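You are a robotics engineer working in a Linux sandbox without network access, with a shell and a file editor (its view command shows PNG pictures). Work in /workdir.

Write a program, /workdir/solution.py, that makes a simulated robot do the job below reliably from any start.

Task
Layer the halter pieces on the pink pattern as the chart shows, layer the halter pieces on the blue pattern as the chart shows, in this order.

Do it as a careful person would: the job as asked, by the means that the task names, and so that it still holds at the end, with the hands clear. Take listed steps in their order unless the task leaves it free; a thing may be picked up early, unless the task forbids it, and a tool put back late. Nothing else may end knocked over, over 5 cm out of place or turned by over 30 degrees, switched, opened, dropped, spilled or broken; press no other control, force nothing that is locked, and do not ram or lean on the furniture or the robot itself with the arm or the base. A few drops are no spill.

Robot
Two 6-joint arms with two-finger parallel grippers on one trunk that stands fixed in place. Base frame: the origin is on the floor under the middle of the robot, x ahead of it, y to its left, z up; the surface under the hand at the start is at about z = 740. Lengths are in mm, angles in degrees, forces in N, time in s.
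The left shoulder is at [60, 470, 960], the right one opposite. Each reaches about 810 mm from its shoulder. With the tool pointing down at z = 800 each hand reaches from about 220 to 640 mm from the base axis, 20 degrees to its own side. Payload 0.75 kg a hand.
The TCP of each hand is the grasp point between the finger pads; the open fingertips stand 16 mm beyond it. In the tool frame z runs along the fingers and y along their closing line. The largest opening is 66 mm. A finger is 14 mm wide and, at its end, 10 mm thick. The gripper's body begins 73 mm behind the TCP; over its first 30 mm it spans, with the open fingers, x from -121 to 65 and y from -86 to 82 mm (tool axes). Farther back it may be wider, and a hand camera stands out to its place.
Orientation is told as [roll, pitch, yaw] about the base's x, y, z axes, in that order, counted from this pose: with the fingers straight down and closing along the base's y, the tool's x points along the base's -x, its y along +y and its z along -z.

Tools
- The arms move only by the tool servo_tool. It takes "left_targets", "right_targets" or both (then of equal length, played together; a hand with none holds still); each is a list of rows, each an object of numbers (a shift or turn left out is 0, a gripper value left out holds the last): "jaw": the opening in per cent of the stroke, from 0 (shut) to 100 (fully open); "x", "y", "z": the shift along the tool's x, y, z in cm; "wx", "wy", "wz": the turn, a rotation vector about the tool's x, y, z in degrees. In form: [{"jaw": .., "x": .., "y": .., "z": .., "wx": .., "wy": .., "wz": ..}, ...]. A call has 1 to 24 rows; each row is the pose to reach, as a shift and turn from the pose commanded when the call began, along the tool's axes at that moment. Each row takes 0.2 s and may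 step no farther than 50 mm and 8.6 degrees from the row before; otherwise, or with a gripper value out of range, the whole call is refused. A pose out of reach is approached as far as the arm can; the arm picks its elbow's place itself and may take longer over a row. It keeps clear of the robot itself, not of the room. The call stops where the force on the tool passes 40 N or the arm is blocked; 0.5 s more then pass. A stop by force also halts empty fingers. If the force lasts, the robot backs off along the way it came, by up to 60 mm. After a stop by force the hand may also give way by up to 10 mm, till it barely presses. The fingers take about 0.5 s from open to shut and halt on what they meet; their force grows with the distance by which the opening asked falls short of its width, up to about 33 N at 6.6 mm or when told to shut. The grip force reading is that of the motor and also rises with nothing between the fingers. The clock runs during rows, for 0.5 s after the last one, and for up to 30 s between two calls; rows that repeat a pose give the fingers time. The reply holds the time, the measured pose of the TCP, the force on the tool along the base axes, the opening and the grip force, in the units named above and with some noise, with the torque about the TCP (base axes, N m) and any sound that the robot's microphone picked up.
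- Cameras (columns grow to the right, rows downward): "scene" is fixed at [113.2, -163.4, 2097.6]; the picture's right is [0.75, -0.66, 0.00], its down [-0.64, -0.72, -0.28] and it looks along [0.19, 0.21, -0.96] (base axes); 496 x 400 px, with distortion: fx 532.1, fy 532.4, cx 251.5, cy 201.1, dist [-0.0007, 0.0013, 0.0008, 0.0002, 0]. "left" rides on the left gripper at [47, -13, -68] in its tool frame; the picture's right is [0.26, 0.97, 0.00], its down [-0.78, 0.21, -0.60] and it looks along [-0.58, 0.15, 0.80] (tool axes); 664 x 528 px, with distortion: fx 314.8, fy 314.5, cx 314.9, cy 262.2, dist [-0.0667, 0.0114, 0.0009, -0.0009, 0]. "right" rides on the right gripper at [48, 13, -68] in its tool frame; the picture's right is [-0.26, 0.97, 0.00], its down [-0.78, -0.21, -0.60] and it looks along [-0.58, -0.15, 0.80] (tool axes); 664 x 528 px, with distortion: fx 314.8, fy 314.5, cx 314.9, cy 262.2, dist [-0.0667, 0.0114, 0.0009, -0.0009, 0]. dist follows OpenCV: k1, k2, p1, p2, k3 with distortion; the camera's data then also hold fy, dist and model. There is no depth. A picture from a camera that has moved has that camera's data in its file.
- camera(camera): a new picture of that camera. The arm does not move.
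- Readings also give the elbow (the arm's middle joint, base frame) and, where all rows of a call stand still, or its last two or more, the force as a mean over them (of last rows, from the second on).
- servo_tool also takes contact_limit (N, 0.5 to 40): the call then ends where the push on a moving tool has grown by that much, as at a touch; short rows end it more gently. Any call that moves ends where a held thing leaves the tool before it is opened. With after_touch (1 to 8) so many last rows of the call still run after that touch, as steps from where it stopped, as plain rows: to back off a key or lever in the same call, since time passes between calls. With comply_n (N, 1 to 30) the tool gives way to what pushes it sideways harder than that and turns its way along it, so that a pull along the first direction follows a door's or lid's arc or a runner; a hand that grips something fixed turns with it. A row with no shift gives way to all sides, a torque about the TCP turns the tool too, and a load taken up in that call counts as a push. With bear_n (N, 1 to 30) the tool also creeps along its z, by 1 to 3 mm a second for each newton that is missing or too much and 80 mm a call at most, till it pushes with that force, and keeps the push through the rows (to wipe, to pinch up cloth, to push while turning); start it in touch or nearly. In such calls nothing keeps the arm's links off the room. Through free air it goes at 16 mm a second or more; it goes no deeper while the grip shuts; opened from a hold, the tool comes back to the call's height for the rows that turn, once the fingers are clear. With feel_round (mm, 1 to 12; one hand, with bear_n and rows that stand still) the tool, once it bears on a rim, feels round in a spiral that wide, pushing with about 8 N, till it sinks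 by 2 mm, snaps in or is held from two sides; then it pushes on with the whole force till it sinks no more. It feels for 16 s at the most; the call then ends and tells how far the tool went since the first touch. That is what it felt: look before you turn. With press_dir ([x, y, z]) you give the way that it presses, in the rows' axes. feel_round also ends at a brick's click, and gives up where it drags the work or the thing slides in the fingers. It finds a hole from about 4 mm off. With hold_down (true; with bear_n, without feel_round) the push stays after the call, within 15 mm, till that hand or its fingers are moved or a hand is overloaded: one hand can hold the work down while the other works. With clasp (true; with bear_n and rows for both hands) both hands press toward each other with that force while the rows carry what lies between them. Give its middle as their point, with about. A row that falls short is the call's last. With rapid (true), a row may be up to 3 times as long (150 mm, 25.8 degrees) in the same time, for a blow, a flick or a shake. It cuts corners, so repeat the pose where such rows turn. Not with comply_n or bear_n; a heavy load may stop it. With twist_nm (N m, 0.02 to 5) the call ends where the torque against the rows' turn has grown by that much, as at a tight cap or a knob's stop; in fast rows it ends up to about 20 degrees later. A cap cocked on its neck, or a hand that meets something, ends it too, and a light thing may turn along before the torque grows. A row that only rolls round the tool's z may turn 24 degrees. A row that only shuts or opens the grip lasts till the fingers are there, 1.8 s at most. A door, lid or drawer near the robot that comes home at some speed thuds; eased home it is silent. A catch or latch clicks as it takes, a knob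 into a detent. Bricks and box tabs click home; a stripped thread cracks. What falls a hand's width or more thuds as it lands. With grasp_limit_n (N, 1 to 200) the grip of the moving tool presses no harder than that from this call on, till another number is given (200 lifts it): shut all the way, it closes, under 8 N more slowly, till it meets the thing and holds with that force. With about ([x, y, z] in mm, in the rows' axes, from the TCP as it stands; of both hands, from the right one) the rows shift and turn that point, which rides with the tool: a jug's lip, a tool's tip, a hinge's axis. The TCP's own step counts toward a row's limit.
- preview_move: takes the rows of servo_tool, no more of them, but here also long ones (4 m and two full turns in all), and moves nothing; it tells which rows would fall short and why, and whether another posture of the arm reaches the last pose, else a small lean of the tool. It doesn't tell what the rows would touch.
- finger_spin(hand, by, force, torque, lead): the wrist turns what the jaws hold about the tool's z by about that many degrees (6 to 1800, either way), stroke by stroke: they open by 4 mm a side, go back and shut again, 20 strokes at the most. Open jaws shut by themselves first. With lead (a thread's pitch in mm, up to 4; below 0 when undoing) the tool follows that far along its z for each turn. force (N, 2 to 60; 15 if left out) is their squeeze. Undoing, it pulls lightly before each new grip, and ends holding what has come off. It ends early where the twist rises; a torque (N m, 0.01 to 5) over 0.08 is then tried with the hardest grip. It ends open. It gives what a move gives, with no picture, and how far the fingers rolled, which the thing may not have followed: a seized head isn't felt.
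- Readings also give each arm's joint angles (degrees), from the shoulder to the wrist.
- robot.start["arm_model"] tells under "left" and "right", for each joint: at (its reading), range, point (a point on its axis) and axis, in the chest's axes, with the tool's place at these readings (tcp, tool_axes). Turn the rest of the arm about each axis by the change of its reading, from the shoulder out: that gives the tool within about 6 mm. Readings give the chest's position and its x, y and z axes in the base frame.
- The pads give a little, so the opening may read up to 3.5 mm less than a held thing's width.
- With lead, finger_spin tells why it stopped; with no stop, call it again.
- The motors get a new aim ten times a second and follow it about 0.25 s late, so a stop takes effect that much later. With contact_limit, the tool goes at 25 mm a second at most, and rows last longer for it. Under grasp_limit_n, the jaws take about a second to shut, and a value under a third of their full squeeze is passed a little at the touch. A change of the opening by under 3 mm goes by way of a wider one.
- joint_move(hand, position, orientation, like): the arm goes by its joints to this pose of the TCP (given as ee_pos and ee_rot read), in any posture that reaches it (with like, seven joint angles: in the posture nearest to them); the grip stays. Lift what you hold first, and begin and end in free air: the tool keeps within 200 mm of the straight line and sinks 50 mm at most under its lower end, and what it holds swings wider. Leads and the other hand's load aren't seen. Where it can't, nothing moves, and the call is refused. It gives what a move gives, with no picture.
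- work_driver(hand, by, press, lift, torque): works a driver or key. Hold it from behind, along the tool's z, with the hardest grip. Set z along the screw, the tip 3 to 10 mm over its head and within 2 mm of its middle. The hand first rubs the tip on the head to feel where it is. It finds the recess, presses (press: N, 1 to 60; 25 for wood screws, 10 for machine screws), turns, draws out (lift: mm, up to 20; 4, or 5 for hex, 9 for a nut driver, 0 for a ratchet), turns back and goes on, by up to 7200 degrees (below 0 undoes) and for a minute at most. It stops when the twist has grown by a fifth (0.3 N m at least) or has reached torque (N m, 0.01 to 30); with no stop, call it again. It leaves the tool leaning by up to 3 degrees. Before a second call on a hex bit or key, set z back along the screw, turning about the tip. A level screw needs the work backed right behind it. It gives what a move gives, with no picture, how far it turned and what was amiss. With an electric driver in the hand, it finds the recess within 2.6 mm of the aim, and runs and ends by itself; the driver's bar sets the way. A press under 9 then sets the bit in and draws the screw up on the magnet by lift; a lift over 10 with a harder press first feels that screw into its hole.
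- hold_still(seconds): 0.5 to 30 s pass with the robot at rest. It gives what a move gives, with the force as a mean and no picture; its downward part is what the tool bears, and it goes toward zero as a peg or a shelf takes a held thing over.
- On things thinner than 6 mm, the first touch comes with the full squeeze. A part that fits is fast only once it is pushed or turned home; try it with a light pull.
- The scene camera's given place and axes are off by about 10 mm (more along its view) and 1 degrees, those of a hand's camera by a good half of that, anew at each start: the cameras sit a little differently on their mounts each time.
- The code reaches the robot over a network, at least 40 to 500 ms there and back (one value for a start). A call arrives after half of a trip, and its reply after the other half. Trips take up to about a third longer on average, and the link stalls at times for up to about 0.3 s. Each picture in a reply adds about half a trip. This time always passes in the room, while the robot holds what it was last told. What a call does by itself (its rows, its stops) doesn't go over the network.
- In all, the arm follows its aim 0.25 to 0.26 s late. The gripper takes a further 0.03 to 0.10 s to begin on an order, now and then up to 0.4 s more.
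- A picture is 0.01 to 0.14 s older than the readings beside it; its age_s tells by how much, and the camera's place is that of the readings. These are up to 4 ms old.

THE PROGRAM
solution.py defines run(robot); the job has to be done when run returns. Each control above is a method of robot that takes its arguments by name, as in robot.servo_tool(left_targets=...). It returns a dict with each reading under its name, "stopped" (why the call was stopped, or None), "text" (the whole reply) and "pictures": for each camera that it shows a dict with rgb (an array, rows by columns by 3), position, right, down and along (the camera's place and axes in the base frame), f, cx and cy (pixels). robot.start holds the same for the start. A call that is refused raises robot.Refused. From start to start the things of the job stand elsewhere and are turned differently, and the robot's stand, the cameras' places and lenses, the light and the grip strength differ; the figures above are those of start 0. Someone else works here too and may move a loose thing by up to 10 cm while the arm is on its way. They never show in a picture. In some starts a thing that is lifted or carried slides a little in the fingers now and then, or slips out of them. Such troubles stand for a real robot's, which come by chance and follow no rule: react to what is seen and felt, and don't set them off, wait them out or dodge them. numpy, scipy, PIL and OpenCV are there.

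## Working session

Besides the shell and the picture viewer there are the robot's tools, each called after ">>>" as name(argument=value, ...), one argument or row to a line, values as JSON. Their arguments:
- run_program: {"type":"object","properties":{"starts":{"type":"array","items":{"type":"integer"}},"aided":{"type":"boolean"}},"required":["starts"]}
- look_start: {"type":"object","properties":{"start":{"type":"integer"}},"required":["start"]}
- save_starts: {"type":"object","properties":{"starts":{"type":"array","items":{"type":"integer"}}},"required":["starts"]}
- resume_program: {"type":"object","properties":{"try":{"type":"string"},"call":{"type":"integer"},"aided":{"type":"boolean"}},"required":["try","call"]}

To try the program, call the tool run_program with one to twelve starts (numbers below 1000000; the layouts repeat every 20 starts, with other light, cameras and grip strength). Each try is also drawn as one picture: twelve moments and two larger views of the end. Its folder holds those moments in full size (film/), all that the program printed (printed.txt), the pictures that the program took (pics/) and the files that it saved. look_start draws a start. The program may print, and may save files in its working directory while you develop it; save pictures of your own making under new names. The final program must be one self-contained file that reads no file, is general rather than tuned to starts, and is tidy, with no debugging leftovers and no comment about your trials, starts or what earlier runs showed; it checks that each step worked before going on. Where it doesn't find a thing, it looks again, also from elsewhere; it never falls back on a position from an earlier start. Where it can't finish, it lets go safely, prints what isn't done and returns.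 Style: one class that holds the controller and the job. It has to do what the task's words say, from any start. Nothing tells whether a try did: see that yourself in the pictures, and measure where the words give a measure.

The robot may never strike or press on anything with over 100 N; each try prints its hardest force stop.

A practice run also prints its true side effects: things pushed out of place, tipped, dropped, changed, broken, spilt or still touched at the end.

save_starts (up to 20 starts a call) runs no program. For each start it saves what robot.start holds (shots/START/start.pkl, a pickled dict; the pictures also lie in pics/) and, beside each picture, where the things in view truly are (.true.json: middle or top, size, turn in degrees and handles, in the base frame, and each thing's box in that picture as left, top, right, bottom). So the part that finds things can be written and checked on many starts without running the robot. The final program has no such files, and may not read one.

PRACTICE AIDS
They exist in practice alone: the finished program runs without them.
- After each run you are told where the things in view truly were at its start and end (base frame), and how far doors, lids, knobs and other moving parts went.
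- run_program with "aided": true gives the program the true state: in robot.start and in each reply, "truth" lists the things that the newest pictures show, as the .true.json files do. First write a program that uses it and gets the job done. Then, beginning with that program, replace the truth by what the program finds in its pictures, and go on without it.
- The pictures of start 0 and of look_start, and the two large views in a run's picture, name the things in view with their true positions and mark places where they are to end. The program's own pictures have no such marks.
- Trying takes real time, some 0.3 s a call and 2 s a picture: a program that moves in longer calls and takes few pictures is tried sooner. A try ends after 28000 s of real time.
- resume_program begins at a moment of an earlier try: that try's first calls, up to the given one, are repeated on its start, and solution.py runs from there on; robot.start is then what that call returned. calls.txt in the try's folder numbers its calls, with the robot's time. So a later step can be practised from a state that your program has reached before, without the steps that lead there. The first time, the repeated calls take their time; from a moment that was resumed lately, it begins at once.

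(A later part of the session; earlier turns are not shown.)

```bash
cd /workdir; cat dev/p3.py
```

```text
    # ---------------------------------------------------------------- taking hold

    def can_reach(self, arm, place, axes):
        q, miss = self.solve(arm, place, axes, arm.aim)
        if miss > 1:
            return False
        row = self.row(arm.command, *self.chain(arm, q)[:2], arm.jaw)
        return "fall short" not in self.robot.preview_move(**{arm.name + "_targets": [row]})["text"]

    def stances(self, arm, point, yaw):
        """Yaws and pitches in which the hand reaches a point of the mat, the most upright and square first."""
        yaw = self.wound(arm, point, yaw)
        choices = sorted(((skew, pitch) for skew in (0, 8, -8, 16, -16) for pitch in range(24, -40, -6)),
                         key=lambda choice: 1.3 * abs(choice[0]) + abs(choice[1]))
        return [(yaw + skew, pitch) for skew, pitch in np.radians(choices)
                if self.stretch(arm, raised(point, MAT_Z), tool_axes(yaw + skew, pitch)) < REACH - 5]

    def land(self, arm, point, axes):
        """Lowers the fingertips till they bear lightly on the mat."""
        self.move(arm, raised(point, MAT_Z + 14), axes, step=20)
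        self.settle(arm, 1.5, 1)
        for height in (8, 3.5):
            self.move(arm, raised(point, MAT_Z + height), axes, step=4)
        force = arm.name + "_wrist_force"
        free, give = self.state[force][2], np.clip((self.outward(arm, point)[0] / 330) ** 2, 0.6, 2.5)
        for _ in range(14):
            place, turn = self.tip_pose(arm)
            step = max(0.7 * (place[2] - MAT_Z - 0.5), give)
            arm.aim = arm.aim + self.solve(arm, place - step * UP, turn, arm.q)[0] - arm.q
            stopped = self.send(arm, [(*self.led(arm), arm.jaw)])
            height = self.tip_pose(arm)[0][2]
            if place[2] - height > 0.5 * step and height > MAT_Z + 1.5:
                free = self.state[force][2]
            if stopped or (self.state[force][2] - free > 4 and place[2] - height < 0.3 * step):
                return

    def stack_under(self, point):
        """The stack that open fingers at a point would come down on, if any."""
        for stack in self.stacks.values():
            border = placed(OUTLINE * SIZES[stack.colour], stack.pose).astype(np.float32)
            if cv2.pointPolygonTest(border, tuple(map(float, point)), True) > -6:
                return stack
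        return None

    def pinch(self, arm, thing, station, facing=1):
        """Takes a piece by its apex, with a finger on the mat to either side, so that it rises between them.

        The hand faces the way the apex points, or with facing -1 the other way. Returns where it grips the piece.
        """
        soft, pose = thing.kind != "cup", thing.pose
        apex, ahead = placed(APEX * SIZES[thing.kind], pose), turned([1, 0], pose[2])
        distance, bearing = self.outward(arm, apex)
        creep = turned([np.interp(distance, [400, 560, 660], [0.5, 2, 5]), 0], bearing)
        stances = self.stances(arm, apex - station * ahead, pose[2] + (facing < 0) * np.pi)
        if not stances:
            raise GiveUp(f"the {thing.kind} piece is out of reach")
        self.cross(arm, np.r_[max(apex[0], STAND_X + 70), apex[1], 860, stances[0]], jaw=48 if soft else STROKE, rest=0)
        for stance in stances:
            axes = tool_axes(*stance)
            edge = 6 * axes[:2, 2] @ ahead  # a leaning fingertip meets the cloth with its edge
            point = apex - (station - edge) * ahead - creep
            if self.can_reach(arm, raised(point, MAT_Z - 1), axes):
                break
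        else:
            raise GiveUp(f"the {thing.kind} piece lies too near the robot")
        self.travel(arm, np.r_[max(point[0], STAND_X + 50), point[1], 830, stance], np.r_[point, 789, stance], rest=0)

        stack = self.stack_under(point)
        if stack is None:
            self.land(arm, point, axes)
            miss = within(self.tip_pose(arm)[0][:2] - point - 0.6 * creep, np.r_[0, 0, pose[2]])
            if abs(miss[0]) > 2 or abs(miss[1]) > 3.5:
                point = point - 0.8 * turned(miss, pose[2])
                self.land(arm, point, axes)
        else:
            self.move(arm, raised(point + creep, self.top_of(stack) + 8), axes, step=10)
            self.move(arm, raised(point + creep, self.top_of(stack) + 1), axes, step=3)
            self.settle(arm)
        for count in range(5):
            self.grip(arm, 0, grasp_limit_n=200 if soft else 10)
            if count and self.state[arm.name + "_grasp_force"] > (14 if soft else 7):
                break
        place = self.tip_pose(arm)[0]
        stopped = self.move(arm, place + 14 * UP, axes, step=6)
        depth = (apex - place[:2]) @ ahead + edge
        if stopped or depth < 4 or self.state[arm.name + "_opening"] < 0.8:
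            self.move(arm, place + 4 * UP, axes, step=6)
            self.let_go(arm)
            raise GiveUp(f"the fingers got no firm hold of the {thing.kind} piece")
        arm.load, self.plan[thing.blob] = thing.kind, list(TONES).index("mat")
        return SimpleNamespace(at=within(place[:2], pose), skew=wrap(stance[0] - pose[2]), pitch=stance[1],
                               height=place[2] - (self.top_of(stack) if stack else MAT_Z))

    def let_go(self, arm, opening=30.0, forward=6.0, rise=45.0):
        """Opens, and draws the fingers up and a little the way the hand faces."""
        arm.load = None
        self.grip(arm, opening)
        away = raised(turned([forward, 0], arm.turn[0]), rise)
        self.travel(arm, np.r_[self.aimed(arm)[0] + away, arm.turn], step=12, rest=0)

    # ---------------------------------------------------------------- turning a piece over

    @staticmethod
    def track(start, bend, radius, run):
        """The poses of a piece that is dragged round a bend and then straight on."""
        arc = radius * abs(bend)
        way = np.linspace(0, arc + run, 13)
        headings = start[2] + bend * np.minimum(way / max(arc, 1), 1)
        steps = np.diff(way)[:, None] * np.array([turned([1, 0], angle) for angle in (headings[1:] + headings[:-1]) / 2])
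        axles = placed(AXLE, start) + np.vstack([[0, 0], np.cumsum(steps, axis=0)])
        return [np.r_[at - turned(AXLE, angle), angle] for at, angle in zip(axles, headings)]

    def free_lane(self, arm, piece, stack):
        """A track along which to drag a piece so that, turned over its base, it lands in the open and within reach."""
        taken = np.any([self.shows()] + [thing.blob for kind in LAYERS for thing in self.things(kind)], axis=0)
        bare, free = (ndimage.distance_transform_edt(area) * PLAN_CELL for area in (self.shows("mat"), ~taken))
        low, high = np.percentile(self.cells[bare > 4], [0.2, 99.8], axis=0) + [[-6], [6]]

        def lack(room, points, wanted):
            cells = np.moveaxis((points - PLAN_CORNER) / PLAN_CELL, -1, 0)
            return np.mean(np.clip(1 - ndimage.map_coordinates(room, cells, order=1) / wanted, 0, 1), axis=-1)

        body, home = np.vstack([rim(OUTLINE, 30)[0], rim((OUTLINE + CENTROID) / 2, 15)[0]]), placed(APEX, stack.pose)
        fingers = APEX + [[x, y] for x in (-8, 12, 32) for y in (-30, 0, 30)]

        def cost(track):
            hands = np.array([placed([TOW_LEAD, 0], pose) for pose in track])
            over = np.r_[placed(-2 * APEX - [15, 0], track[-1]), track[-1][2] + np.pi]
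            cramped = hands[1:, 0].min() < min(STAND_X + 30, hands[0, 0])
            folded = min(self.outward(arm, at)[0] for at in hands) < 170
            twisted = max(abs(wrap(over[2] - self.outward(arm, at)[1])) for at in (hands[-1], over)) > WRIST_TURN
            if cramped or folded or twisted:
                return np.inf
            flip = self.stretch(arm, raised(over[:2], MAT_Z + 30), tool_axes(over[2], FLIP_PITCH))
            tow = self.stretch(arm, raised(hands[-1], MAT_Z + TOW_HEIGHT), tool_axes(over[2]))
            carry = min(max(self.outward(hand, at)[0] for at in (placed(APEX, over), home)) for hand in self.arms.values())
            swept = np.array([placed(body, pose) for pose in track + [over]])
            blocked = lack(bare, placed(fingers, over), 12) + lack(free, swept[-1], 12) + 1.5 * lack(free, swept, 6).max()
            astray = np.abs(swept - np.clip(swept, low, high)).sum(2).mean(1).max()
            strain = max(flip - REACH, 0) + max(tow - REACH, 0) + 0.3 * max(carry - 560, 0)
            effort = 40 * abs(track[-1][2] - track[0][2]) + 0.03 * np.linalg.norm(hands[-1] - hands[0])
            return 900 * blocked + 30 * astray + strain + effort

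        tracks = [self.track(piece.pose, np.radians(bend), radius, run) for bend in range(-105, 106, 15)
                  for radius in (70, 150, 300) for run in range(0, 220, 20) if radius * abs(np.radians(bend)) + run < 260]
        best = min(tracks, key=cost)
        if cost(best) == np.inf:
            raise GiveUp("there is no room to turn the gold piece over")
        return best

    def turn_over(self, piece, stack):
        """Drags a piece to a free lane and turns it there like a page. Returns the pose that it should then have."""
        arm = self.nearest_arm(placed(APEX, piece.pose))
        self.park(self.other(arm))
        self.pinch(arm, piece, station=7.0, facing=-1)
        track, (yaw, pitch, _) = self.free_lane(arm, piece, stack), arm.turn
        yaw -= wrap(yaw - piece.pose[2] - np.pi) + piece.pose[2]
        self.travel(arm, *[np.r_[placed([TOW_LEAD, 0], pose), MAT_Z + TOW_HEIGHT, yaw + pose[2], pitch * share]
                           for pose, share in zip(track[::2], np.linspace(1, 0, 7))], step=11)
        end = track[-1]
        arc = ((-30, 68, 0.25), (30, 62, 0.75), (60, 45, 1), (85, 28, 1))
        self.travel(arm, *[np.r_[placed(-APEX - [past, 0], end), MAT_Z + height, yaw + end[2], FLIP_PITCH * share]
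                           for past, height, share in arc], step=10)
        self.let_go(arm, opening=50, forward=30, rise=42)
        return np.r_[placed(-2 * APEX - [15, 0], end), wrap(end[2] + np.pi)]

    # ---------------------------------------------------------------- laying

    def find_stack(self, view, stack):
        """Finds a stack again by its top, in case it has been moved."""
        self.draw_plan(view)
        found = self.things(LAYERS[stack.layers - 1] if stack.layers else stack.colour)
        top = min(found, key=lambda thing: np.linalg.norm(thing.middle - stack.pose[:2]), default=None)
        if top is not None and np.linalg.norm(top.middle - stack.pose[:2]) < 130:
            self.fit_thing(view, top, stack.pose[2], self.top_of(stack))
            if top.fit > 0.6 and (not stack.layers or np.linalg.norm(top.pose[:2] - stack.pose[:2]) > 12):
                stack.pose = top.pose

    def watch(self, arm, stack):
        """Sets the other hand's camera beside a stack. Returns a function that takes a view from there."""
        eye = self.other(arm)
        x, y = placed([-74, -152 * arm.side], stack.pose)
        forward = max(STAND_X + 60 - x, 0)
        self.cross(eye, [x + forward, y, 941, 0, forward / 150, arm.side * np.radians(35)], jaw=STROKE, rest=2)
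        first = self.look(eye)
        self.find_stack(first, stack)
        return lambda: self.view_of(eye, self.robot.camera(camera=eye.name)["pictures"][eye.name], first.place, first.axes)

    @staticmethod
    def worst_miss(pose, stack):
        return np.linalg.norm(within(placed(OUTLINE, pose), stack.pose) - OUTLINE, axis=1).max()

    def draw_in(self, arm, hold, stack):
        """Spreads a hanging piece by dragging it over the stand's top, and draws it from there toward the stack."""
        def on_axis(x, z, pitch=0.0):
            y = stack.pose[1] + (x - stack.pose[0]) * np.tan(stack.pose[2])
            return np.array([x, y, z, stack.pose[2] + hold.skew, pitch])

        self.travel(arm, on_axis(STAND_X + 90, CARRY_Z), on_axis(STAND_X + 75, STAND_Z + 94), step=20, rest=0)
        self.travel(arm, on_axis(STAND_X + 40, STAND_Z + 60), on_axis(STAND_X - 60, STAND_Z + 60), step=10)
        take_view = self.watch(arm, stack)

        # The piece's base must leave the stand before its middle lies down, so the hand stays higher for a near stack.
        pitch, home = max(hold.pitch, np.radians(-12)), placed(hold.at, stack.pose)[0]
        high = np.interp(home, [STAND_X + 170, STAND_X + 215], [22, 0])
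        self.travel(arm, on_axis(STAND_X + 5, STAND_Z + 58), on_axis(STAND_X + 45, STAND_Z + 32),
                    on_axis(STAND_X + 75, STAND_Z - 13 + high), on_axis(STAND_X + 130, STAND_Z - 37 + high, pitch),
                    on_axis(max(home - 52, STAND_X + 147), self.top_of(stack) + 9 + high * 0.7, pitch), step=9, rest=2)
        return take_view

    def steer(self, arm, hold, face, stack, take_view):
        """Drags a piece home on a stack, swinging the hand out to bring its base in line. Returns its last fit."""
        def slack(height):
            return np.interp(height, [10, 25, 50], [0, 5, 21])

        floor, grip = self.top_of(stack), np.array([hold.at[0] + 3, 0])
        length, home = grip[0] - AXLE[0], AXLE[0] - 1.2
        axle = within(self.tip_pose(arm)[0][:2], stack.pose) * [1, 0] - [length, 0]
        rests = [32, 18, 8, 2, 0, 0]
        while True:
            tip = self.tip_pose(arm)[0]
            way = tip[:2] - placed(axle, stack.pose)
            angle, lift = np.arctan2(way[1], way[0]), tip[2] - floor
            guess = np.r_[tip[:2] - turned([hold.at[0] - slack(lift), 0], angle), angle]
            found = self.fit_held(take_view(), face, stack, guess, lift)
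            axle, held = within([placed(AXLE, found.pose), placed(grip, found.pose)], stack.pose)
            short = home - axle[0]
            rests = [rest for rest in rests if rest < max(short - 3, 1)]
            if not rests or found.fit < 0.2 or (len(rests) == 1 and short < 1 and abs(held[1]) < 1):
                return found
            rest = rests.pop(0)
            swing = np.clip(-axle[1] * (length / max(short - 4, 8) - 0.5), -22, 22) if rest > 2 else 0.0
            lead = np.sqrt(length ** 2 - (swing - axle[1]) ** 2)
            first, last = axle[0] + np.clip(short - rest, 0, 3), max(home - rest, axle[0])
            height = 9 if rest > 2 else 5
            stops = [np.r_[tip[:2] + turned([x + lead + slack(lift) - slack(z), swing] - held, stack.pose[2]), floor + z, arm.turn]
                     for x, z in ((first, (lift + height) / 2), (last, height))]
            self.travel(arm, *stops, step=5, rest=2)

    def lay(self, arm, piece, stack):
        """Takes a piece of cloth to a stack, and lets go only when it lies flat and in place there."""
        hold = self.pinch(arm, piece, station=8.0)
        for allowed in (3.2, 3.8, 4.5, 6.0):
            place, (yaw, pitch, _) = self.aimed(arm)[0], arm.turn
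            peel = ((15, 21, 1), (40, 71, 0.7), (60, CARRY_Z - place[2], 0.3))
            self.travel(arm, *[np.r_[place + raised(turned([-back, 0], yaw - hold.skew), rise), yaw, pitch * share]
                               for back, rise, share in peel], step=14, rest=0)
            found = self.steer(arm, hold, piece.face, stack, self.draw_in(arm, hold, stack))
            if found.fit > 0.5 and found.filled > 0.85 and self.worst_miss(found.pose, stack) < allowed:
                break
        self.let_go(arm)

    def set_cup(self, arm, cup, stack):
        """Carries the cup level, and sets it down in the middle of a stack."""
        size, hold = SIZES["cup"], self.pinch(arm, cup, station=10.0)
        self.travel(arm, np.r_[self.aimed(arm)[0][:2], 850, arm.turn], step=15, rest=0)
        take_view = self.watch(arm, stack)
        goal = np.r_[placed(0.7 * (1 - size) * CENTROID, stack.pose), stack.pose[2]]
        floor = self.top_of(stack) + hold.height
        stop = np.r_[placed(hold.at, goal), floor + 7, goal[2] + hold.skew, hold.pitch]
        self.travel(arm, stop + [0, 0, 850 - stop[2], 0, 0], stop + [0, 0, 25, 0, 0], step=25, rest=0)
        self.travel(arm, stop, step=6, rest=2)
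        self.settle(arm)
        z = self.tip_pose(arm)[0][2] - hold.height + 2
        found = self.fit_outline(take_view(), "cup", size, goal, lambda *_: z, spans=(14, 7, 3, 2, 2), part=0.7)
        self.travel(arm, stop - [0, 0, 3, 0, 0], step=3)
        self.let_go(arm, opening=60, forward=0)

    # ---------------------------------------------------------------- the job

    def choose(self, kind, stack):
        """The loose thing of a kind that belongs to a stack: as many as are needed, and of them the nearest to it."""
        others = [other for other in self.stacks.values() if other is not stack and kind in LAYERS[other.layers:]]
        for _ in range(2):
            found = self.loose(kind)[:1 + len(others)]
            if len(found) > len(others):
                break
            self.survey()
        if not found:
            raise GiveUp(f"no loose {kind} piece is to be seen")
        return min(found, key=lambda thing: np.linalg.norm(thing.middle - stack.pose[:2])
                   - sum(np.linalg.norm(thing.middle - other.pose[:2]) for other in others))

    def lies_on(self, arm, kind, stack):
        """Looks whether a piece lies flat and in place on top of a stack."""
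        view = self.look_at(arm, placed(CENTROID, stack.pose))
        size, z = SIZES[kind], self.top_of(stack) + CLOTH_THICKNESS
        goal = np.r_[placed(0.7 * (1 - size) * CENTROID, stack.pose), stack.pose[2]]
        found = self.fit_outline(view, FACES[kind][-1], size, goal, lambda *_: z)
        miss = np.linalg.norm(placed(OUTLINE * size, found.pose) - placed(OUTLINE * size, goal), axis=1).max()
        return found.fit > 0.45 and miss < (12 if kind == "cup" else 8)

    def add_layer(self, stack):
        kind = LAYERS[stack.layers]
        near, heading, trouble = self.choose(kind, stack).middle, stack.pose[2], None
        for _ in range(6):
            home = placed(APEX, stack.pose)
            try:
                piece = self.locate(kind, near, heading)
                near, heading = piece.middle, piece.pose[2]
                if piece.face == "glitter":
                    pose = self.turn_over(piece, stack)
                    near, heading = placed(CENTROID, pose), pose[2]
                    continue
                arm = self.nearest_arm(placed(APEX * SIZES[kind], piece.pose), home)
                self.park(self.other(arm))
                (self.set_cup if kind == "cup" else self.lay)(arm, piece, stack)
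                if self.lies_on(arm, kind, stack):
                    stack.layers += 1
                    return
                trouble = "it did not come to lie flat and in place"
            except GiveUp as reason:
                trouble = reason
                self.free_hands()
                self.survey()
            near = self.choose(kind, stack).middle
        raise GiveUp(trouble or "it would not turn over")

    def free_hands(self):
        """Sets down what a hand still holds, over the mat, and takes both hands out of the way."""
        for arm in sorted(self.arms.values(), key=lambda arm: not arm.load):
            self.start_afresh(arm)
            if arm.load and self.state[arm.name + "_opening"] > 0.6:
                x, y = np.maximum(self.aimed(arm)[0][:2], [STAND_X + 130, -np.inf])
                self.cross(arm, np.r_[x, y, 900, arm.turn], rest=0)
                self.travel(arm, np.r_[x + 40, y, 830], np.r_[x + 110, y, 790], step=15)
            if arm.load or arm.jaw < 20:
                self.let_go(arm)
            self.park(arm)

    def run(self):
        try:
            self.survey(first=True)
            for colour in PATTERNS:
                pattern = self.locate(colour, self.choose_pattern(colour).middle)
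                self.stacks[colour] = SimpleNamespace(colour=colour, pose=pattern.pose, layers=0)
            for stack in self.stacks.values():
                while stack.layers < len(LAYERS):
                    self.add_layer(stack)
        except (GiveUp, self.robot.Refused) as reason:
            print(f"Stopped: {reason}.")
        try:
            self.free_hands()
        except (GiveUp, self.robot.Refused) as reason:
            print(f"The hands may not be clear: {reason}.")
        for colour in PATTERNS:
            missing = LAYERS[self.stacks[colour].layers if colour in self.stacks else 0:]
            print(f"Not done on the {colour} pattern: {', '.join(missing)}." if missing else f"The {colour} pattern is layered.")

    def choose_pattern(self, colour):
        if not self.loose(colour):
            self.survey()
        if not self.loose(colour):
            raise GiveUp(f"the {colour} pattern is not to be seen")
        return self.loose(colour)[0]


def run(robot):
    HalterJob(robot).run()
```

```bash
cd /workdir; cat dev/dbg.py; cat dev/mk.sh; cat dev/e14.py; ls dev/sim; ls runs
```

```text
# ======== development layer
import pickle, time, traceback
np.set_printoptions(precision=1, suppress=True, linewidth=170)
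_log = open('log.txt', 'w')
def log(*a): _log.write(' '.join(str(x) for x in a) + '\n'); _log.flush()
PAL = np.array([[60,120,60],[0,215,255],[0,128,128],[255,255,255],[150,190,240],[40,40,40],[200,100,255],[255,150,60],[128,0,128]], np.uint8)
class Spy:
    def __init__(s, robot): s.r = robot; s.start = robot.start; s.truth = robot.start.get('truth'); s.Refused = robot.Refused
    def camera(s, **k):
        r = s.r.camera(**k); s.truth = r.get('truth'); return r
    def __getattr__(s, n): return getattr(s.r, n)
deg = lambda a: round(float(np.degrees(a)), 1)
LIMIT = 1400
class Dbg(HalterJob):
    n = 0; cur = None
    def t(s): return int(s.state['time_s'])
    def keep(s, view, tag, **more):
        s.n += 1; cv2.imwrite(f'x_{s.n:03d}_{tag}_{view.arm.name}.png', view.picture['rgb'][:, :, ::-1])
        pic = {k: v for k, v in view.picture.items() if k != 'rgb'}
        pickle.dump(dict(pic=pic, place=view.place, axes=view.axes, hand=view.arm.name, shift=view.arm.expected[21:], truth=s.robot.truth, stacks={k: vars(v).copy() for k, v in s.stacks.items()}, **more), open(f'x_{s.n:03d}_{tag}_{view.arm.name}.pkl', 'wb'))
    def plan_pic(s, tag): s.n += 1; cv2.imwrite(f'p_{s.n:03d}_{tag}.png', PAL[s.plan][::-1, ::-1]); np.save(f'p_{s.n:03d}_{tag}.npy', s.plan.astype(np.int8))
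    def true(s, name, near):
        ts = [x for x in s.robot.truth or [] if name in x['name']]
        return min(ts, key=lambda x: np.linalg.norm(np.array(x['centre'][:2]) - near)) if ts else None
    def send(s, arm, poses, **o):
        r = super().send(arm, poses, **o)
        if r: log('  STOP', arm.name, s.t(), r[:130], s.tip_pose(arm)[0])
        return r
    def grip(s, arm, opening, **o):
        super().grip(arm, opening, **o); s.gs = getattr(s, 'gs', 0) + bool(s.state['stopped'])
        if s.state['stopped'] and 'passed its limit at 40' not in s.state['stopped']: log('  GRIPSTOP', s.state['stopped'][:120])
    def survey(s, first=False):
        super().survey(first); s.plan_pic('survey')
        log('survey', s.t(), [len(a.sightings) for a in s.arms.values()], [a.expected[15:17] for a in s.arms.values()], ' '.join(f"{k[:4]}{len(s.loose(k))}" for k in SIZES))
    def look_at(s, *a, **k): s.cur = super().look_at(*a, **k); return s.cur
    def locate(s, kind, near, heading=0.0, arm=None):
        n0 = s.t()
        if n0 > LIMIT: raise TimeoutError
        try: t = super().locate(kind, near, heading, arm)
        finally: s.keep(s.cur, 'see' + kind)
        log(f' see {t.face} {s.cur.arm.name[0]} {t.pose[:2]} {deg(t.pose[2])} fit {t.fit:.2f} {t.filled:.2f} t{n0}'); return t
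    def pinch(s, arm, thing, station, facing=1):
        s.gs = 0; s.lands = 0; h = super().pinch(arm, thing, station, facing)
        log(f"  pinch {arm.name[0]} {h.at - APEX*SIZES[thing.kind]} h {h.height:.1f} pitch {deg(h.pitch)} skew {deg(wrap(h.skew, np.pi))} o {s.state[arm.name + '_opening']} lands {s.lands} stops {s.gs}"); return h
    def land(s, *a): s.lands += 1; super().land(*a)
    def free_lane(s, arm, piece, stack):
        tr = super().free_lane(arm, piece, stack); s.plan_pic('lane'); log('  lane bend', deg(tr[-1][2] - tr[0][2]), 'to', tr[-1][:2], 'over', placed(-2*APEX - [15, 0], tr[-1])); return tr
    def draw_in(s, *a):
        s.trail = []; return super().draw_in(*a)
    def fit_held(s, view, face, stack, guess, lift):
        f = super().fit_held(view, face, stack, guess, lift); s.keep(view, 'held' + face, guess=guess, lift=lift, face=face, colour=stack.colour)
        a, g = within([placed(AXLE, f.pose), placed([70, 0], f.pose)], stack.pose); s.trail.append(f"{a[0] + 45:.0f}/{a[1]:+.1f}/{g[1]:+.0f} f{f.fit*100:.0f},{f.filled*100:.0f}"); return f
    def steer(s, arm, hold, face, stack, take_view):
        try: f = super().steer(arm, hold, face, stack, take_view)
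        finally: log('  steer', ' | '.join(s.trail))
        log(f"  held {within(f.pose[:2], stack.pose)} {deg(f.pose[2] - stack.pose[2])} worst {s.worst_miss(f.pose, stack):.1f}"); return f
    def find_stack(s, view, stack):
        p = stack.pose.copy(); super().find_stack(view, stack); s.keep(view, 'back')
        if (p != stack.pose).any(): log('  stack moved', stack.pose[:2] - p[:2], deg(stack.pose[2] - p[2]))
    def fit_outline(s, view, face, size, *a, **k):
        s.last = super().fit_outline(view, face, size, *a, **k)
        if k.get('part') == 0.7: s.keep(view, 'heldcup', z=a[1](0, 0), goal=a[0]); log(f"  cupheld {within(s.last.pose[:2], a[0])} {deg(s.last.pose[2] - a[0][2])} f {s.last.fit:.2f} {s.last.filled:.2f}")
        return s.last
    def lies_on(s, arm, kind, stack):
        ok = super().lies_on(arm, kind, stack); f = s.last; s.keep(s.cur, 'done' + kind); t = s.true(kind, stack.pose[:2]); p = s.true(stack.colour, stack.pose[:2])
        tr = f"true {np.array(t['centre'][:2]) - p['centre'][:2] + [17, 0]} top {t['top_z']}" if t and p else ''
        log(f"RESULT {stack.colour} {kind} {ok} {within(f.pose[:2], stack.pose)} {deg(f.pose[2] - stack.pose[2])} f {f.fit:.2f} {f.filled:.2f} {tr} t{s.t()}"); return ok
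    def free_hands(s):
        e = traceback.format_exc()
        if 'GiveUp' in e or 'Dropped' in e: log('TROUBLE', e.strip().split('\n')[-1][-170:])
        super().free_hands()
def run(robot):
    try: Dbg(Spy(robot)).run()
    except Exception: log(traceback.format_exc()[-900:])
cd /workdir; cat dev/p1.py dev/p2.py dev/p3.py > dev/final.py
if [ "$1" = final ]; then cp dev/final.py solution.py; else cat dev/final.py dev/dbg.py $1 > solution.py; fi
U = lambda a: np.array([np.cos(a), np.sin(a)])
HEAD = D([0, 122.2, -122.2]); REACH = [92, 86.3, 86.3]
def setback(h): return np.interp(h, [0, 10, 25, 50, 75, 100], [0, 0, 5, 21, 44, 78])
def centroid(pose): return np.r_[placed(WEIGHT_CENTRE, pose), pose[2]]
def hermite(a, b, lead=0, scale=1.15, n=200):
    e = b[:2] - lead*U(b[2]); d = np.linalg.norm(e - a[:2])*scale; t = np.linspace(0, 1, n)[:, None]
    p = (2*t**3 - 3*t**2 + 1)*a[:2] + (t**3 - 2*t**2 + t)*d*U(a[2]) + (3*t**2 - 2*t**3)*e + (t**3 - t**2)*d*U(b[2])
    if lead: p = np.vstack([p, e + np.linspace(0, lead, 20)[1:, None]*U(b[2])])
    g = np.gradient(p, axis=0); return p, np.unwrap(np.r_[a[2], np.arctan2(g[:, 1], g[:, 0])])[1:]
def lean(s, arm, p, yaw, prefer):
    b = np.arctan2(*(p[:2] - arm.points[1, :2])[::-1]); yaw = b + np.clip(wrap(yaw - b - arm.side*D(15)) + arm.side*D(15), -D(158), D(158))
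    for d in D(np.arange(0, 45, 1.5)):
        for t in (prefer - d, prefer + d):
            if np.linalg.norm(p - 216*tool_axes(yaw, t)[:, 2] - arm.points[1]) < 583: return tool_axes(yaw, t)
    raise GiveUp(f'reach {p}')
def where(s, arm, name, near, z, tag):
    eye = raised(np.asarray(near) + [25, 0], 900)
    s.move(arm, s.aimed(arm)[0]*[1, 1, 0] + [0, 0, 860], step=25, rest=0)
    yaw0 = np.arctan2(-s.aimed(arm)[1][0, 1], s.aimed(arm)[1][1, 1]); b = np.arctan2(*(eye[:2] - arm.points[1, :2])[::-1])
    yaw = 0.0 if np.linalg.norm(eye[:2] - arm.points[1, :2]) < 520 else b
    eye = raised(np.asarray(near) + 25*U(yaw), 900)
    s.move(arm, eye, lean(s, arm, eye, yaw, D(5)), jaw=STROKE, rest=2); v = s.look(arm); s.save(v.picture, arm.name, tag); s.tell(tag, ['piece', 'pattern', 'cup'])
    pickle.dump((v.picture, v.place, v.axes, s.robot.truth), open(f'v_{s.n-1:02d}_{tag}.pkl', 'wb'))
    t = min((x for x in s.robot.truth if name in x['name']), key=lambda x: np.linalg.norm(np.array(x['centre'][:2]) - near))
    c = np.array(t['centre'][:2]); best = None
    for q in np.array(t['corners'])[:, :2]:
        a0 = np.arctan2(*(q - c)[::-1])
        for a in (a0, a0 + D(122), a0 - D(122)):
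            pose, miss = s.fit_outline(v, OUTLINE, np.r_[c + s.off - turned(WEIGHT_CENTRE, a), a], z, spans=(4, 2.5, 1.5, 1.5))
            if best is None or (np.abs(miss) < 0.7).sum() > best[0]: best = (np.abs(miss) < 0.7).sum(), np.isfinite(miss).sum(), pose
    s.fit = f"fit {best[0]}/{best[1]} top {t['top_z']}"; s.true = c + s.off
    return centroid(best[2]), t['top_z']
def swing(s, arm, p, R):
    """to a pose, the wrist's roll going by way of the bearing"""
    def yaw(R): return np.arctan2(-R[0, 1], R[1, 1])
    a = s.aimed(arm); b = np.arctan2(*(p[:2] - arm.points[1, :2])[::-1]); y0, y1 = wrap(yaw(a[1]) - b), wrap(yaw(R) - b)
    if abs(y1 - y0) > 2.5: s.move(arm, (a[0] + p)/2, lean(s, arm, (a[0] + p)/2, b + (y0 + y1)/2, 0), rest=0)
    s.move(arm, p, R, rest=0)
def take(s, arm, c, k, trailing, tilt=0.0, st=7):
    phi = c[2] + HEAD[k]; g = c[:2] + (REACH[k] - st)*U(phi); R = lean(s, arm, raised(g, 750), phi + (0 if trailing else np.pi), tilt); h = arm.name
    swing(s, arm, raised(g, 850), R)
    for attempt in range(2):
        s.move(arm, raised(g, 789), R, jaw=48, rest=0); z = s.land(arm, g, R, 749); n = 0
        for i in range(5):
            s.grip(arm, [0], grasp_limit_n=200); n += bool(s.state['stopped'])
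            if i and s.state[h+'_grasp_force'] > 14: break
        at = turned(s.tip_pose(arm)[0][:2] - c[:2], -phi) - [REACH[k], 0]
        stop = s.move(arm, raised(g, z+14), step=6, rest=1); o = s.state[h+'_opening']
        print('PINCH', k, at, 'z', round(z, 1), 'stops', n, o, 'tilt', round(np.degrees(np.arccos(-R[2, 2]))))
        if o > 0.5 and not stop: return REACH[k] + at[0], np.arcsin(R[2, 0])*-1
        s.grip(arm, [50]); s.move(arm, raised(g, 790))
        g = g - 2*U(phi)
    raise GiveUp('pinch')
def pitch(R): return np.arctan2(R[2, 0], -R[2, 2])
def tow(s, arm, c, k, goal, r, h, trailing, tilt1, floor=749, lead=0, scale=1.15, tag='', down=True, axle=28):
    phi0, phi1 = c[2] + HEAD[k], goal[2] + HEAD[k]; off = 0 if trailing else np.pi; tilt0 = pitch(s.aimed(arm)[1])
    N, phi = hermite(np.r_[c[:2] - axle*U(phi0), phi0], np.r_[goal[:2] - axle*U(phi1), phi1], lead, scale)
    L = axle + r - setback(h); H = N + L*U(phi).T; run = np.r_[0, np.cumsum(np.hypot(np.linalg.norm(np.diff(H, axis=0), axis=1), 60*np.diff(phi)))]
    ix = np.searchsorted(run, np.linspace(0, run[-1] - 1e-6, int(run[-1]/10) + 2)); rows = []
    for i in ix:
        p = raised(H[i], 749 + h + (floor - 749)*min(1, 2*run[i]/run[-1])); rows.append((p, lean(s, arm, p, phi[i] + off, tilt0 + (tilt1 - tilt0)*min(1, 1.3*run[i]/run[-1]))))
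    print('  tow', tag, 'len', int(np.linalg.norm(np.diff(N, axis=0), axis=1).sum()), 'Rmin', int(1/np.abs(np.diff(phi)/np.linalg.norm(np.diff(N, axis=0), axis=1)).max()), 'swing', np.degrees([phi.min() - phi[0], phi.max() - phi[0]]))
    m = len(rows)*2//3
    s.curve(arm, rows[:m], step=11, rest=1); s.snap(arm.name, tag + 'mid'); s.snap('scene', tag + 'mid')
    s.curve(arm, rows[m:], step=11, rest=1)
    if down:
        p = raised(goal[:2] + r*U(phi1), floor + 5); s.curve(arm, [(p, lean(s, arm, p, phi[-1] + off, tilt1))], step=6, rest=2)
        print('  hand miss', turned((s.tip_pose(arm)[0] - p)[:2], -phi1), round((s.tip_pose(arm)[0] - p)[2], 1), 'open', s.state[arm.name + '_opening'])
        v = s.look(arm); s.save(v.picture, arm.name, tag + 'end'); s.tell(tag + 'end', ['piece']); pickle.dump((v.picture, v.place, v.axes, s.robot.truth, s.tip_pose(arm)), open(f'v_{s.n-1:02d}_{tag}end.pkl', 'wb'))
        s.grip(arm, [30]); s.move(arm, p + [0, 0, 40], step=12, rest=0)
    return phi[-1]
def result(s, arm, name, goal, k, z, tag):
    c, tz = where(s, arm, name, goal[:2], z, tag); phi = goal[2] + HEAD[k]
    print('RESULT', tag, 'along/left', turned(c[:2] - goal[:2], -phi), 'true', turned(s.true - goal[:2], -phi), 'ang', round(np.degrees(wrap(c[2] - goal[2])), 1), s.fit)
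    if tz > z + 8: raise GiveUp('not flat')
    return c
def turn_over(s, arm, c, goal, h):
    r, _ = take(s, arm, c, 0, False); hinge = goal[:2] - 58*U(goal[2]); u = U(goal[2])
    phi = tow(s, arm, c, 0, np.r_[hinge - 58*u, goal[2] + np.pi], r, h, False, 0.0, tag='back', down=False) + np.pi
    def at(x, z, t): p = raised(hinge + x*u, 749 + z); return p, lean(s, arm, p, phi, D(t))
    s.curve(arm, [at(-30, h + 8, 5), at(30, 62, 15), at(60, 45, 20), at(85, 28, 20)], step=10, rest=1); s.snap(arm.name, 'over', ['gold'])
    s.grip(arm, [50]); s.curve(arm, [at(115, 70, 0)], step=15, rest=0)
def experiment(robot):
    import traceback
    s = X(Spy(robot)); rng = np.random.default_rng(int(robot.start['pictures']['left']['rgb'].sum()))
    for arm, pat, n in ((s.arms['left'], 'pink', 0), (s.arms['right'], 'blue', 1)):
        P = np.array(s.T(pat)['centre'][:2]); s.calib(arm, P + [60, 60*arm.side]); pp, _ = s.locate(arm, pat, P, 753); s.off = pp[:2] - P
        target = centroid(pp); gateL = np.r_[target[:2] + [53, 158], D(32)]; gateR = np.r_[target[:2] + [53, -158], D(-32)]; floor = 753
        def final(name, c, k, scale=1.15, lead=20):
            h = rng.choice([14, 40]); print('final h', h)
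            tr = not (n == 0 and k == 1); sg = -1 if tr else 1
            r, _ = take(s, arm, c, k, tr, D(15*sg) if c[0] < 320 else 0.0); tow(s, arm, c, k, target, r, h, tr, D(18*sg), floor, lead, scale, name + 'in'); result(s, arm, name, target, k, floor + 1.4, name + 'done')
        def shift(name, c, k, goal, scale=1.15, trailing=True):
            h = rng.choice([20, 50]); print('shift h', h)
            r, _ = take(s, arm, c, k, trailing); tow(s, arm, c, k, goal, r, h, trailing, 0.0, 750, 0, scale, name + 'to'); return result(s, arm, name, goal, k, 751, name + 'gate')
        for name in ('gold', 'mesh', 'lining'):
            try:
                var = int(rng.integers(2)); print('=====', pat, name, 'var', var)
                c, _ = where(s, arm, name, np.array(s.T(name, n)['centre'][:2]), 751, name)
                if name == 'gold':
                    turn_over(s, arm, c, gateL, (60, 80)[var]); c = result(s, arm, name, gateL, 0, 751, 'flipped'); final(name, c, 2)
                elif (name, n) == ('mesh', 0):
                    if var: final(name, shift(name, c, 2, np.r_[target[:2] + [90, -145], 0]), 1)
                    else: final(name, shift(name, c, 1, gateL + [-10, 0, 0], 1.0, False), 2)
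                elif (name, n) == ('lining', 1): final(name, shift(name, c, 1, gateL), 2)
                elif var: final(name, c, 1, 1.5, 10)
                else: final(name, shift(name, c, 0, np.r_[target[:2] + [75, -160], D(-10)]), 1)
            except Exception:
                print(traceback.format_exc()[-200:]); s.grip(arm, [50]); arm.aim = arm.q; s.move(arm, s.aimed(arm)[0] + [20, 0, 60])
            floor += 1.4
        s.move(arm, s.aimed(arm)[0]*[1, 1, 0] + [0, 0, 900], rest=0); s.move(arm, [330, 400*arm.side, 930], tool_axes(0))
cloth.py
hang0.pkl
hang1.pkl
hang2.pkl
hang3.pkl
hang4.pkl
hang5.pkl
hang6.pkl
hang7.pkl
lib.py
pin0.pkl
pin3.pkl
t1.py
t2.py
t3.py
t4.py
t5.py
t6.py
t7.py
u1.py
u2.py
002_start2
003_start2
004_start16
005_start2
006_start2
007_start2
008_start2
008_start22
008_start42
008_start7
009_start1
009_start3
009_start4
009_start5
009_start6
009_start8
010_start1
010_start3
010_start4
010_start5
010_start6
011_start1
011_start3
011_start4
012_start1
012_start3
012_start4
012_start5
013_start1
013_start3
013_start4
013_start5
014_start1
014_start3
014_start4
014_start5
015_start10
015_start4
015_start5
015_start6
015_start8
015_start9
016_start5
016_start6
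017_start10
017_start4
017_start5
017_start6
017_start8
017_start9
018_start1
018_start10
018_start3
018_start4
018_start5
018_start6
018_start8
018_start9
019_start15
019_start3
019_start4
019_start5
019_start6
019_start8
020_start3
020_start4
020_start5
020_start6
020_start8
020_start9
021_start0
021_start1
021_start15
021_start16
021_start2
021_start3
021_start4
021_start5
022_start0
022_start1
022_start12
022_start15
022_start16
022_start2
022_start3
022_start4
```

View /workdir/start0/pics/000_scene.png

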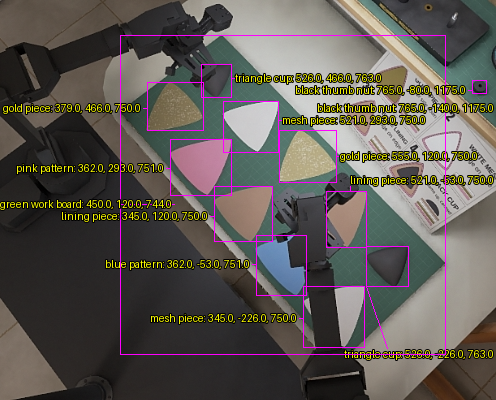

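```bash
cd /workdir; ls runs/022_start3 | head -150; cat runs/022_start3/log.txt | head -120
```

```text
calls.txt
film
film.png
log.txt
p_001_survey.npy
p_001_survey.png
p_005_lane.npy
p_005_lane.png
p_048_lane.npy
p_048_lane.png
p_076_survey.npy
p_076_survey.png
p_078_survey.npy
p_078_survey.png
p_080_survey.npy
p_080_survey.png
p_082_survey.npy
p_082_survey.png
pics
printed.txt
solution.py
x_002_seepink_left.pkl
x_002_seepink_left.png
x_003_seeblue_right.pkl
x_003_seeblue_right.png
x_004_seegold_left.pkl
x_004_seegold_left.png
x_006_seegold_left.pkl
x_006_seegold_left.png
x_007_back_right.pkl
x_007_back_right.png
x_008_heldplain_right.pkl
x_008_heldplain_right.png
x_009_heldplain_right.pkl
x_009_heldplain_right.png
x_010_heldplain_right.pkl
x_010_heldplain_right.png
x_011_heldplain_right.pkl
x_011_heldplain_right.png
x_012_heldplain_right.pkl
x_012_heldplain_right.png
x_013_heldplain_right.pkl
x_013_heldplain_right.png
x_014_donegold_left.pkl
x_014_donegold_left.png
x_015_seemesh_left.pkl
x_015_seemesh_left.png
x_016_back_right.pkl
x_016_back_right.png
x_017_heldmesh_right.pkl
x_017_heldmesh_right.png
x_018_heldmesh_right.pkl
x_018_heldmesh_right.png
x_019_heldmesh_right.pkl
x_019_heldmesh_right.png
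x_020_heldmesh_right.pkl
x_020_heldmesh_right.png
x_021_heldmesh_right.pkl
x_021_heldmesh_right.png
x_022_heldmesh_right.pkl
x_022_heldmesh_right.png
x_023_heldmesh_right.pkl
x_023_heldmesh_right.png
x_024_donemesh_left.pkl
x_024_donemesh_left.png
x_025_seelining_right.pkl
x_025_seelining_right.png
x_026_back_right.pkl
x_026_back_right.png
x_027_heldlining_right.pkl
x_027_heldlining_right.png
x_028_heldlining_right.pkl
x_028_heldlining_right.png
x_029_heldlining_right.pkl
x_029_heldlining_right.png
x_030_heldlining_right.pkl
x_030_heldlining_right.png
x_031_heldlining_right.pkl
x_031_heldlining_right.png
x_032_heldlining_right.pkl
x_032_heldlining_right.png
x_033_heldlining_right.pkl
x_033_heldlining_right.png
x_034_back_right.pkl
x_034_back_right.png
x_035_heldlining_right.pkl
x_035_heldlining_right.png
x_036_heldlining_right.pkl
x_036_heldlining_right.png
x_037_heldlining_right.pkl
x_037_heldlining_right.png
x_038_heldlining_right.pkl
x_038_heldlining_right.png
x_039_heldlining_right.pkl
x_039_heldlining_right.png
x_040_heldlining_right.pkl
x_040_heldlining_right.png
x_041_heldlining_right.pkl
x_041_heldlining_right.png
x_042_donelining_left.pkl
x_042_donelining_left.png
x_043_seecup_left.pkl
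x_043_seecup_left.png
x_044_back_right.pkl
x_044_back_right.png
x_045_heldcup_right.pkl
x_045_heldcup_right.png
x_046_donecup_left.pkl
x_046_donecup_left.png
x_047_seegold_right.pkl
x_047_seegold_right.png
x_049_seegold_right.pkl
x_049_seegold_right.png
x_050_back_left.pkl
x_050_back_left.png
x_051_heldplain_left.pkl
x_051_heldplain_left.png
x_052_heldplain_left.pkl
x_052_heldplain_left.png
x_053_heldplain_left.pkl
x_053_heldplain_left.png
x_054_heldplain_left.pkl
x_054_heldplain_left.png
x_055_heldplain_left.pkl
x_055_heldplain_left.png
x_056_heldplain_left.pkl
x_056_heldplain_left.png
x_057_back_left.pkl
x_057_back_left.png
x_058_heldplain_left.pkl
x_058_heldplain_left.png
x_059_heldplain_left.pkl
x_059_heldplain_left.png
x_060_heldplain_left.pkl
x_060_heldplain_left.png
x_061_heldplain_left.pkl
x_061_heldplain_left.png
x_062_heldplain_left.pkl
x_062_heldplain_left.png
x_063_heldplain_left.pkl
x_063_heldplain_left.png
x_064_heldplain_left.pkl
x_064_heldplain_left.png
x_065_back_left.pkl
x_065_back_left.png
x_066_heldplain_left.pkl
x_066_heldplain_left.png
x_067_heldplain_left.pkl
x_067_heldplain_left.png
x_068_heldplain_left.pkl
survey 64 [8, 8] [array([0., 0.]), array([0., 0.])] gold2 mesh2 lini2 cup2 pink1 blue1
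 see pink l [310.3 137.5] -0.0 fit 0.86 1.00 t64
 see blue r [ 310.6 -208.5] -0.1 fit 0.87 1.00 t71
 see glitter l [310.9 310.7] 179.9 fit 0.93 1.00 t77
  pinch l [-6.4 -0.5] h 0.5 pitch 0.0 skew 0.0 o 1.7 lands 1 stops 0
  lane bend 90.0 to [285.4 115.6] over [285.6 280.6]
 see plain l [294.5 273.6] 92.2 fit 0.97 1.00 t117
  pinch l [-8.5 -0.6] h 0.9 pitch 0.0 skew 0.0 o 1.4 lands 1 stops 0
  stack moved [-0.2 -0.3] 0.1
  steer -53/-1.9/+2 f52,50 | -33/-3.5/-7 f59,83 | -21/+0.1/+15 f59,91 | -10/-1.2/-2 f75,94 | -3/-1.7/-2 f59,86 | -2/-1.9/-1 f60,89
  held [-1.5 -1.5] 0.5 worst 2.9
RESULT pink gold True [-0.9  1.4] -0.8 f 0.72 0.91 true [-2.  2.] top 760.0 t185
 see mesh l [486.9 137.7] 0.0 fit 0.93 1.00 t185
  pinch l [-8.9  1.4] h 1.3 pitch -6.0 skew 0.0 o 1.5 lands 1 stops 0
  steer -50/-6.4/-1 f57,65 | -38/-5.1/+14 f61,88 | -16/-2.8/+7 f76,89 | -11/-0.5/+26 f70,85 | -3/-0.6/-4 f82,96 | -0/-0.9/-1 f79,94 | -0/-0.9/-1 f79,94
  held [-0.3 -0.8] 0.1 worst 1.0
RESULT pink mesh True [1.7 5. ] 0.0 f 0.86 0.99 true [1. 4.] top 768.0 t250
 see lining r [310.7 -35.4] -0.0 fit 0.90 1.00 t250
  pinch l [-7.3  1.5] h 1.2 pitch -12.0 skew 0.0 o 1.7 lands 1 stops 0
  steer -55/-6.8/+4 f53,76 | -33/-3.2/+11 f49,81 | -18/-0.8/+7 f52,90 | -8/-0.6/+7 f73,94 | -3/-2.6/-2 f85,99 | -3/-2.4/-3 f83,99 | -1/-2.7/-0 f91,100
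  held [-0.9 -1.7] 1.2 worst 3.9
  steer -55/-2.9/+5 f47,73 | -28/+1.2/+5 f64,77 | -18/-1.1/-12 f80,88 | -12/+2.6/+14 f62,95 | -2/+1.5/-3 f77,100 | -0/+2.0/+1 f82,100 | -0/+2.2/+1 f83,100
  held [-0.4  1.8] -0.5 worst 2.5
RESULT pink lining True [-1.6 -0.6] -0.8 f 0.90 1.00 true [-2. -1.] top 763.0 t360
 see cup l [487.6 310.9] 0.0 fit 0.95 1.00 t360
  pinch l [-8.1  4.2] h 0.9 pitch 0.0 skew 0.0 o 3.9 lands 1 stops 0
  cupheld [2.8 5.9] -1.8 f 0.63 0.91
RESULT pink cup True [-2.2  2.8] -0.1 f 0.95 1.00 true [2. 2.] top 786.0 t410
 see glitter r [487.4 -35.5] 180.0 fit 0.85 1.00 t410
  pinch r [-7.2 -1.1] h 0.3 pitch 0.0 skew 0.0 o 1.9 lands 1 stops 1
  lane bend 45.0 to [ 274.2 -169.2] over [390.9 -52.6]
 see plain r [414.1 -39.5] 41.3 fit 0.93 1.00 t454
  pinch r [-5.9 -0.8] h 1.5 pitch -18.0 skew 0.0 o 1.5 lands 2 stops 0
  stack moved [ 0.2 -0.4] 0.0
  steer -52/-4.4/-8 f30,40 | -34/-2.6/+5 f45,60 | -19/-0.9/+11 f41,62 | -11/-0.3/+7 f47,60 | -2/-0.2/+3 f45,59 | -0/-0.1/+1 f45,59
  held [-0.4  0.3] 0.5 worst 1.1
  stack moved [0.  0.1] 0.0
  steer -52/-0.8/-8 f39,35 | -28/+0.6/+9 f47,48 | -23/-2.4/-14 f39,58 | -7/+6.5/+35 f40,59 | 1/+4.7/-8 f24,31 | 1/+5.0/-4 f23,31 | 1/+6.8/+8 f21,30
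  held [1.5 7.5] 0.8 worst 8.6
  stack moved [-0. -0.] -0.0
  steer -45/+24.5/+5 f41,23 | -31/+23.2/-22 f31,33 | -23/+19.3/-22 f43,46 | -13/+16.0/-19 f42,48 | -7/+18.0/+2 f43,48 | -2/+18.4/+1 f42,48
  held [-2.  11.6] -8.8 worst 25.4
  stack moved [ 0.1 -0.1] 0.0
  steer -44/+1.3/-3 f14,6
  held [-44.2  -0.2] -1.9 worst 46.7
RESULT blue gold False [-0.2 -3. ] -2.9 f 0.07 0.13 true [-52.  -1.] top 769.0 t621
 see plain r [ 234.9 -195.9] 118.7 fit 0.16 0.11 t621
TROUBLE <run_path>.GiveUp: the gold piece lies too near the robot
survey 691 [26, 27] [array([0., 0.]), array([0., 0.])] gold1 mesh1 lini1 cup1 pink0 blue1
 see plain r [ 234.7 -197.5] 119.1 fit 0.15 0.12 t691
TROUBLE <run_path>.GiveUp: the gold piece lies too near the robot
survey 759 [31, 35] [array([0., 0.]), array([0., 0.])] gold1 mesh1 lini1 cup1 pink0 blue1
 see plain r [ 234.7 -198.8] 119.3 fit 0.14 0.09 t759
TROUBLE <run_path>.GiveUp: the gold piece lies too near the robot
survey 828 [36, 43] [array([0., 0.]), array([0., 0.])] gold1 mesh1 lini1 cup1 pink0 blue1
 see plain r [ 234.8 -197.4] 118.8 fit 0.14 0.11 t828
TROUBLE <run_path>.GiveUp: the gold piece lies too near the robot
survey 893 [41, 51] [array([0., 0.]), array([0., 0.])] gold1 mesh1 lini1 cup1 pink0 blue1
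```

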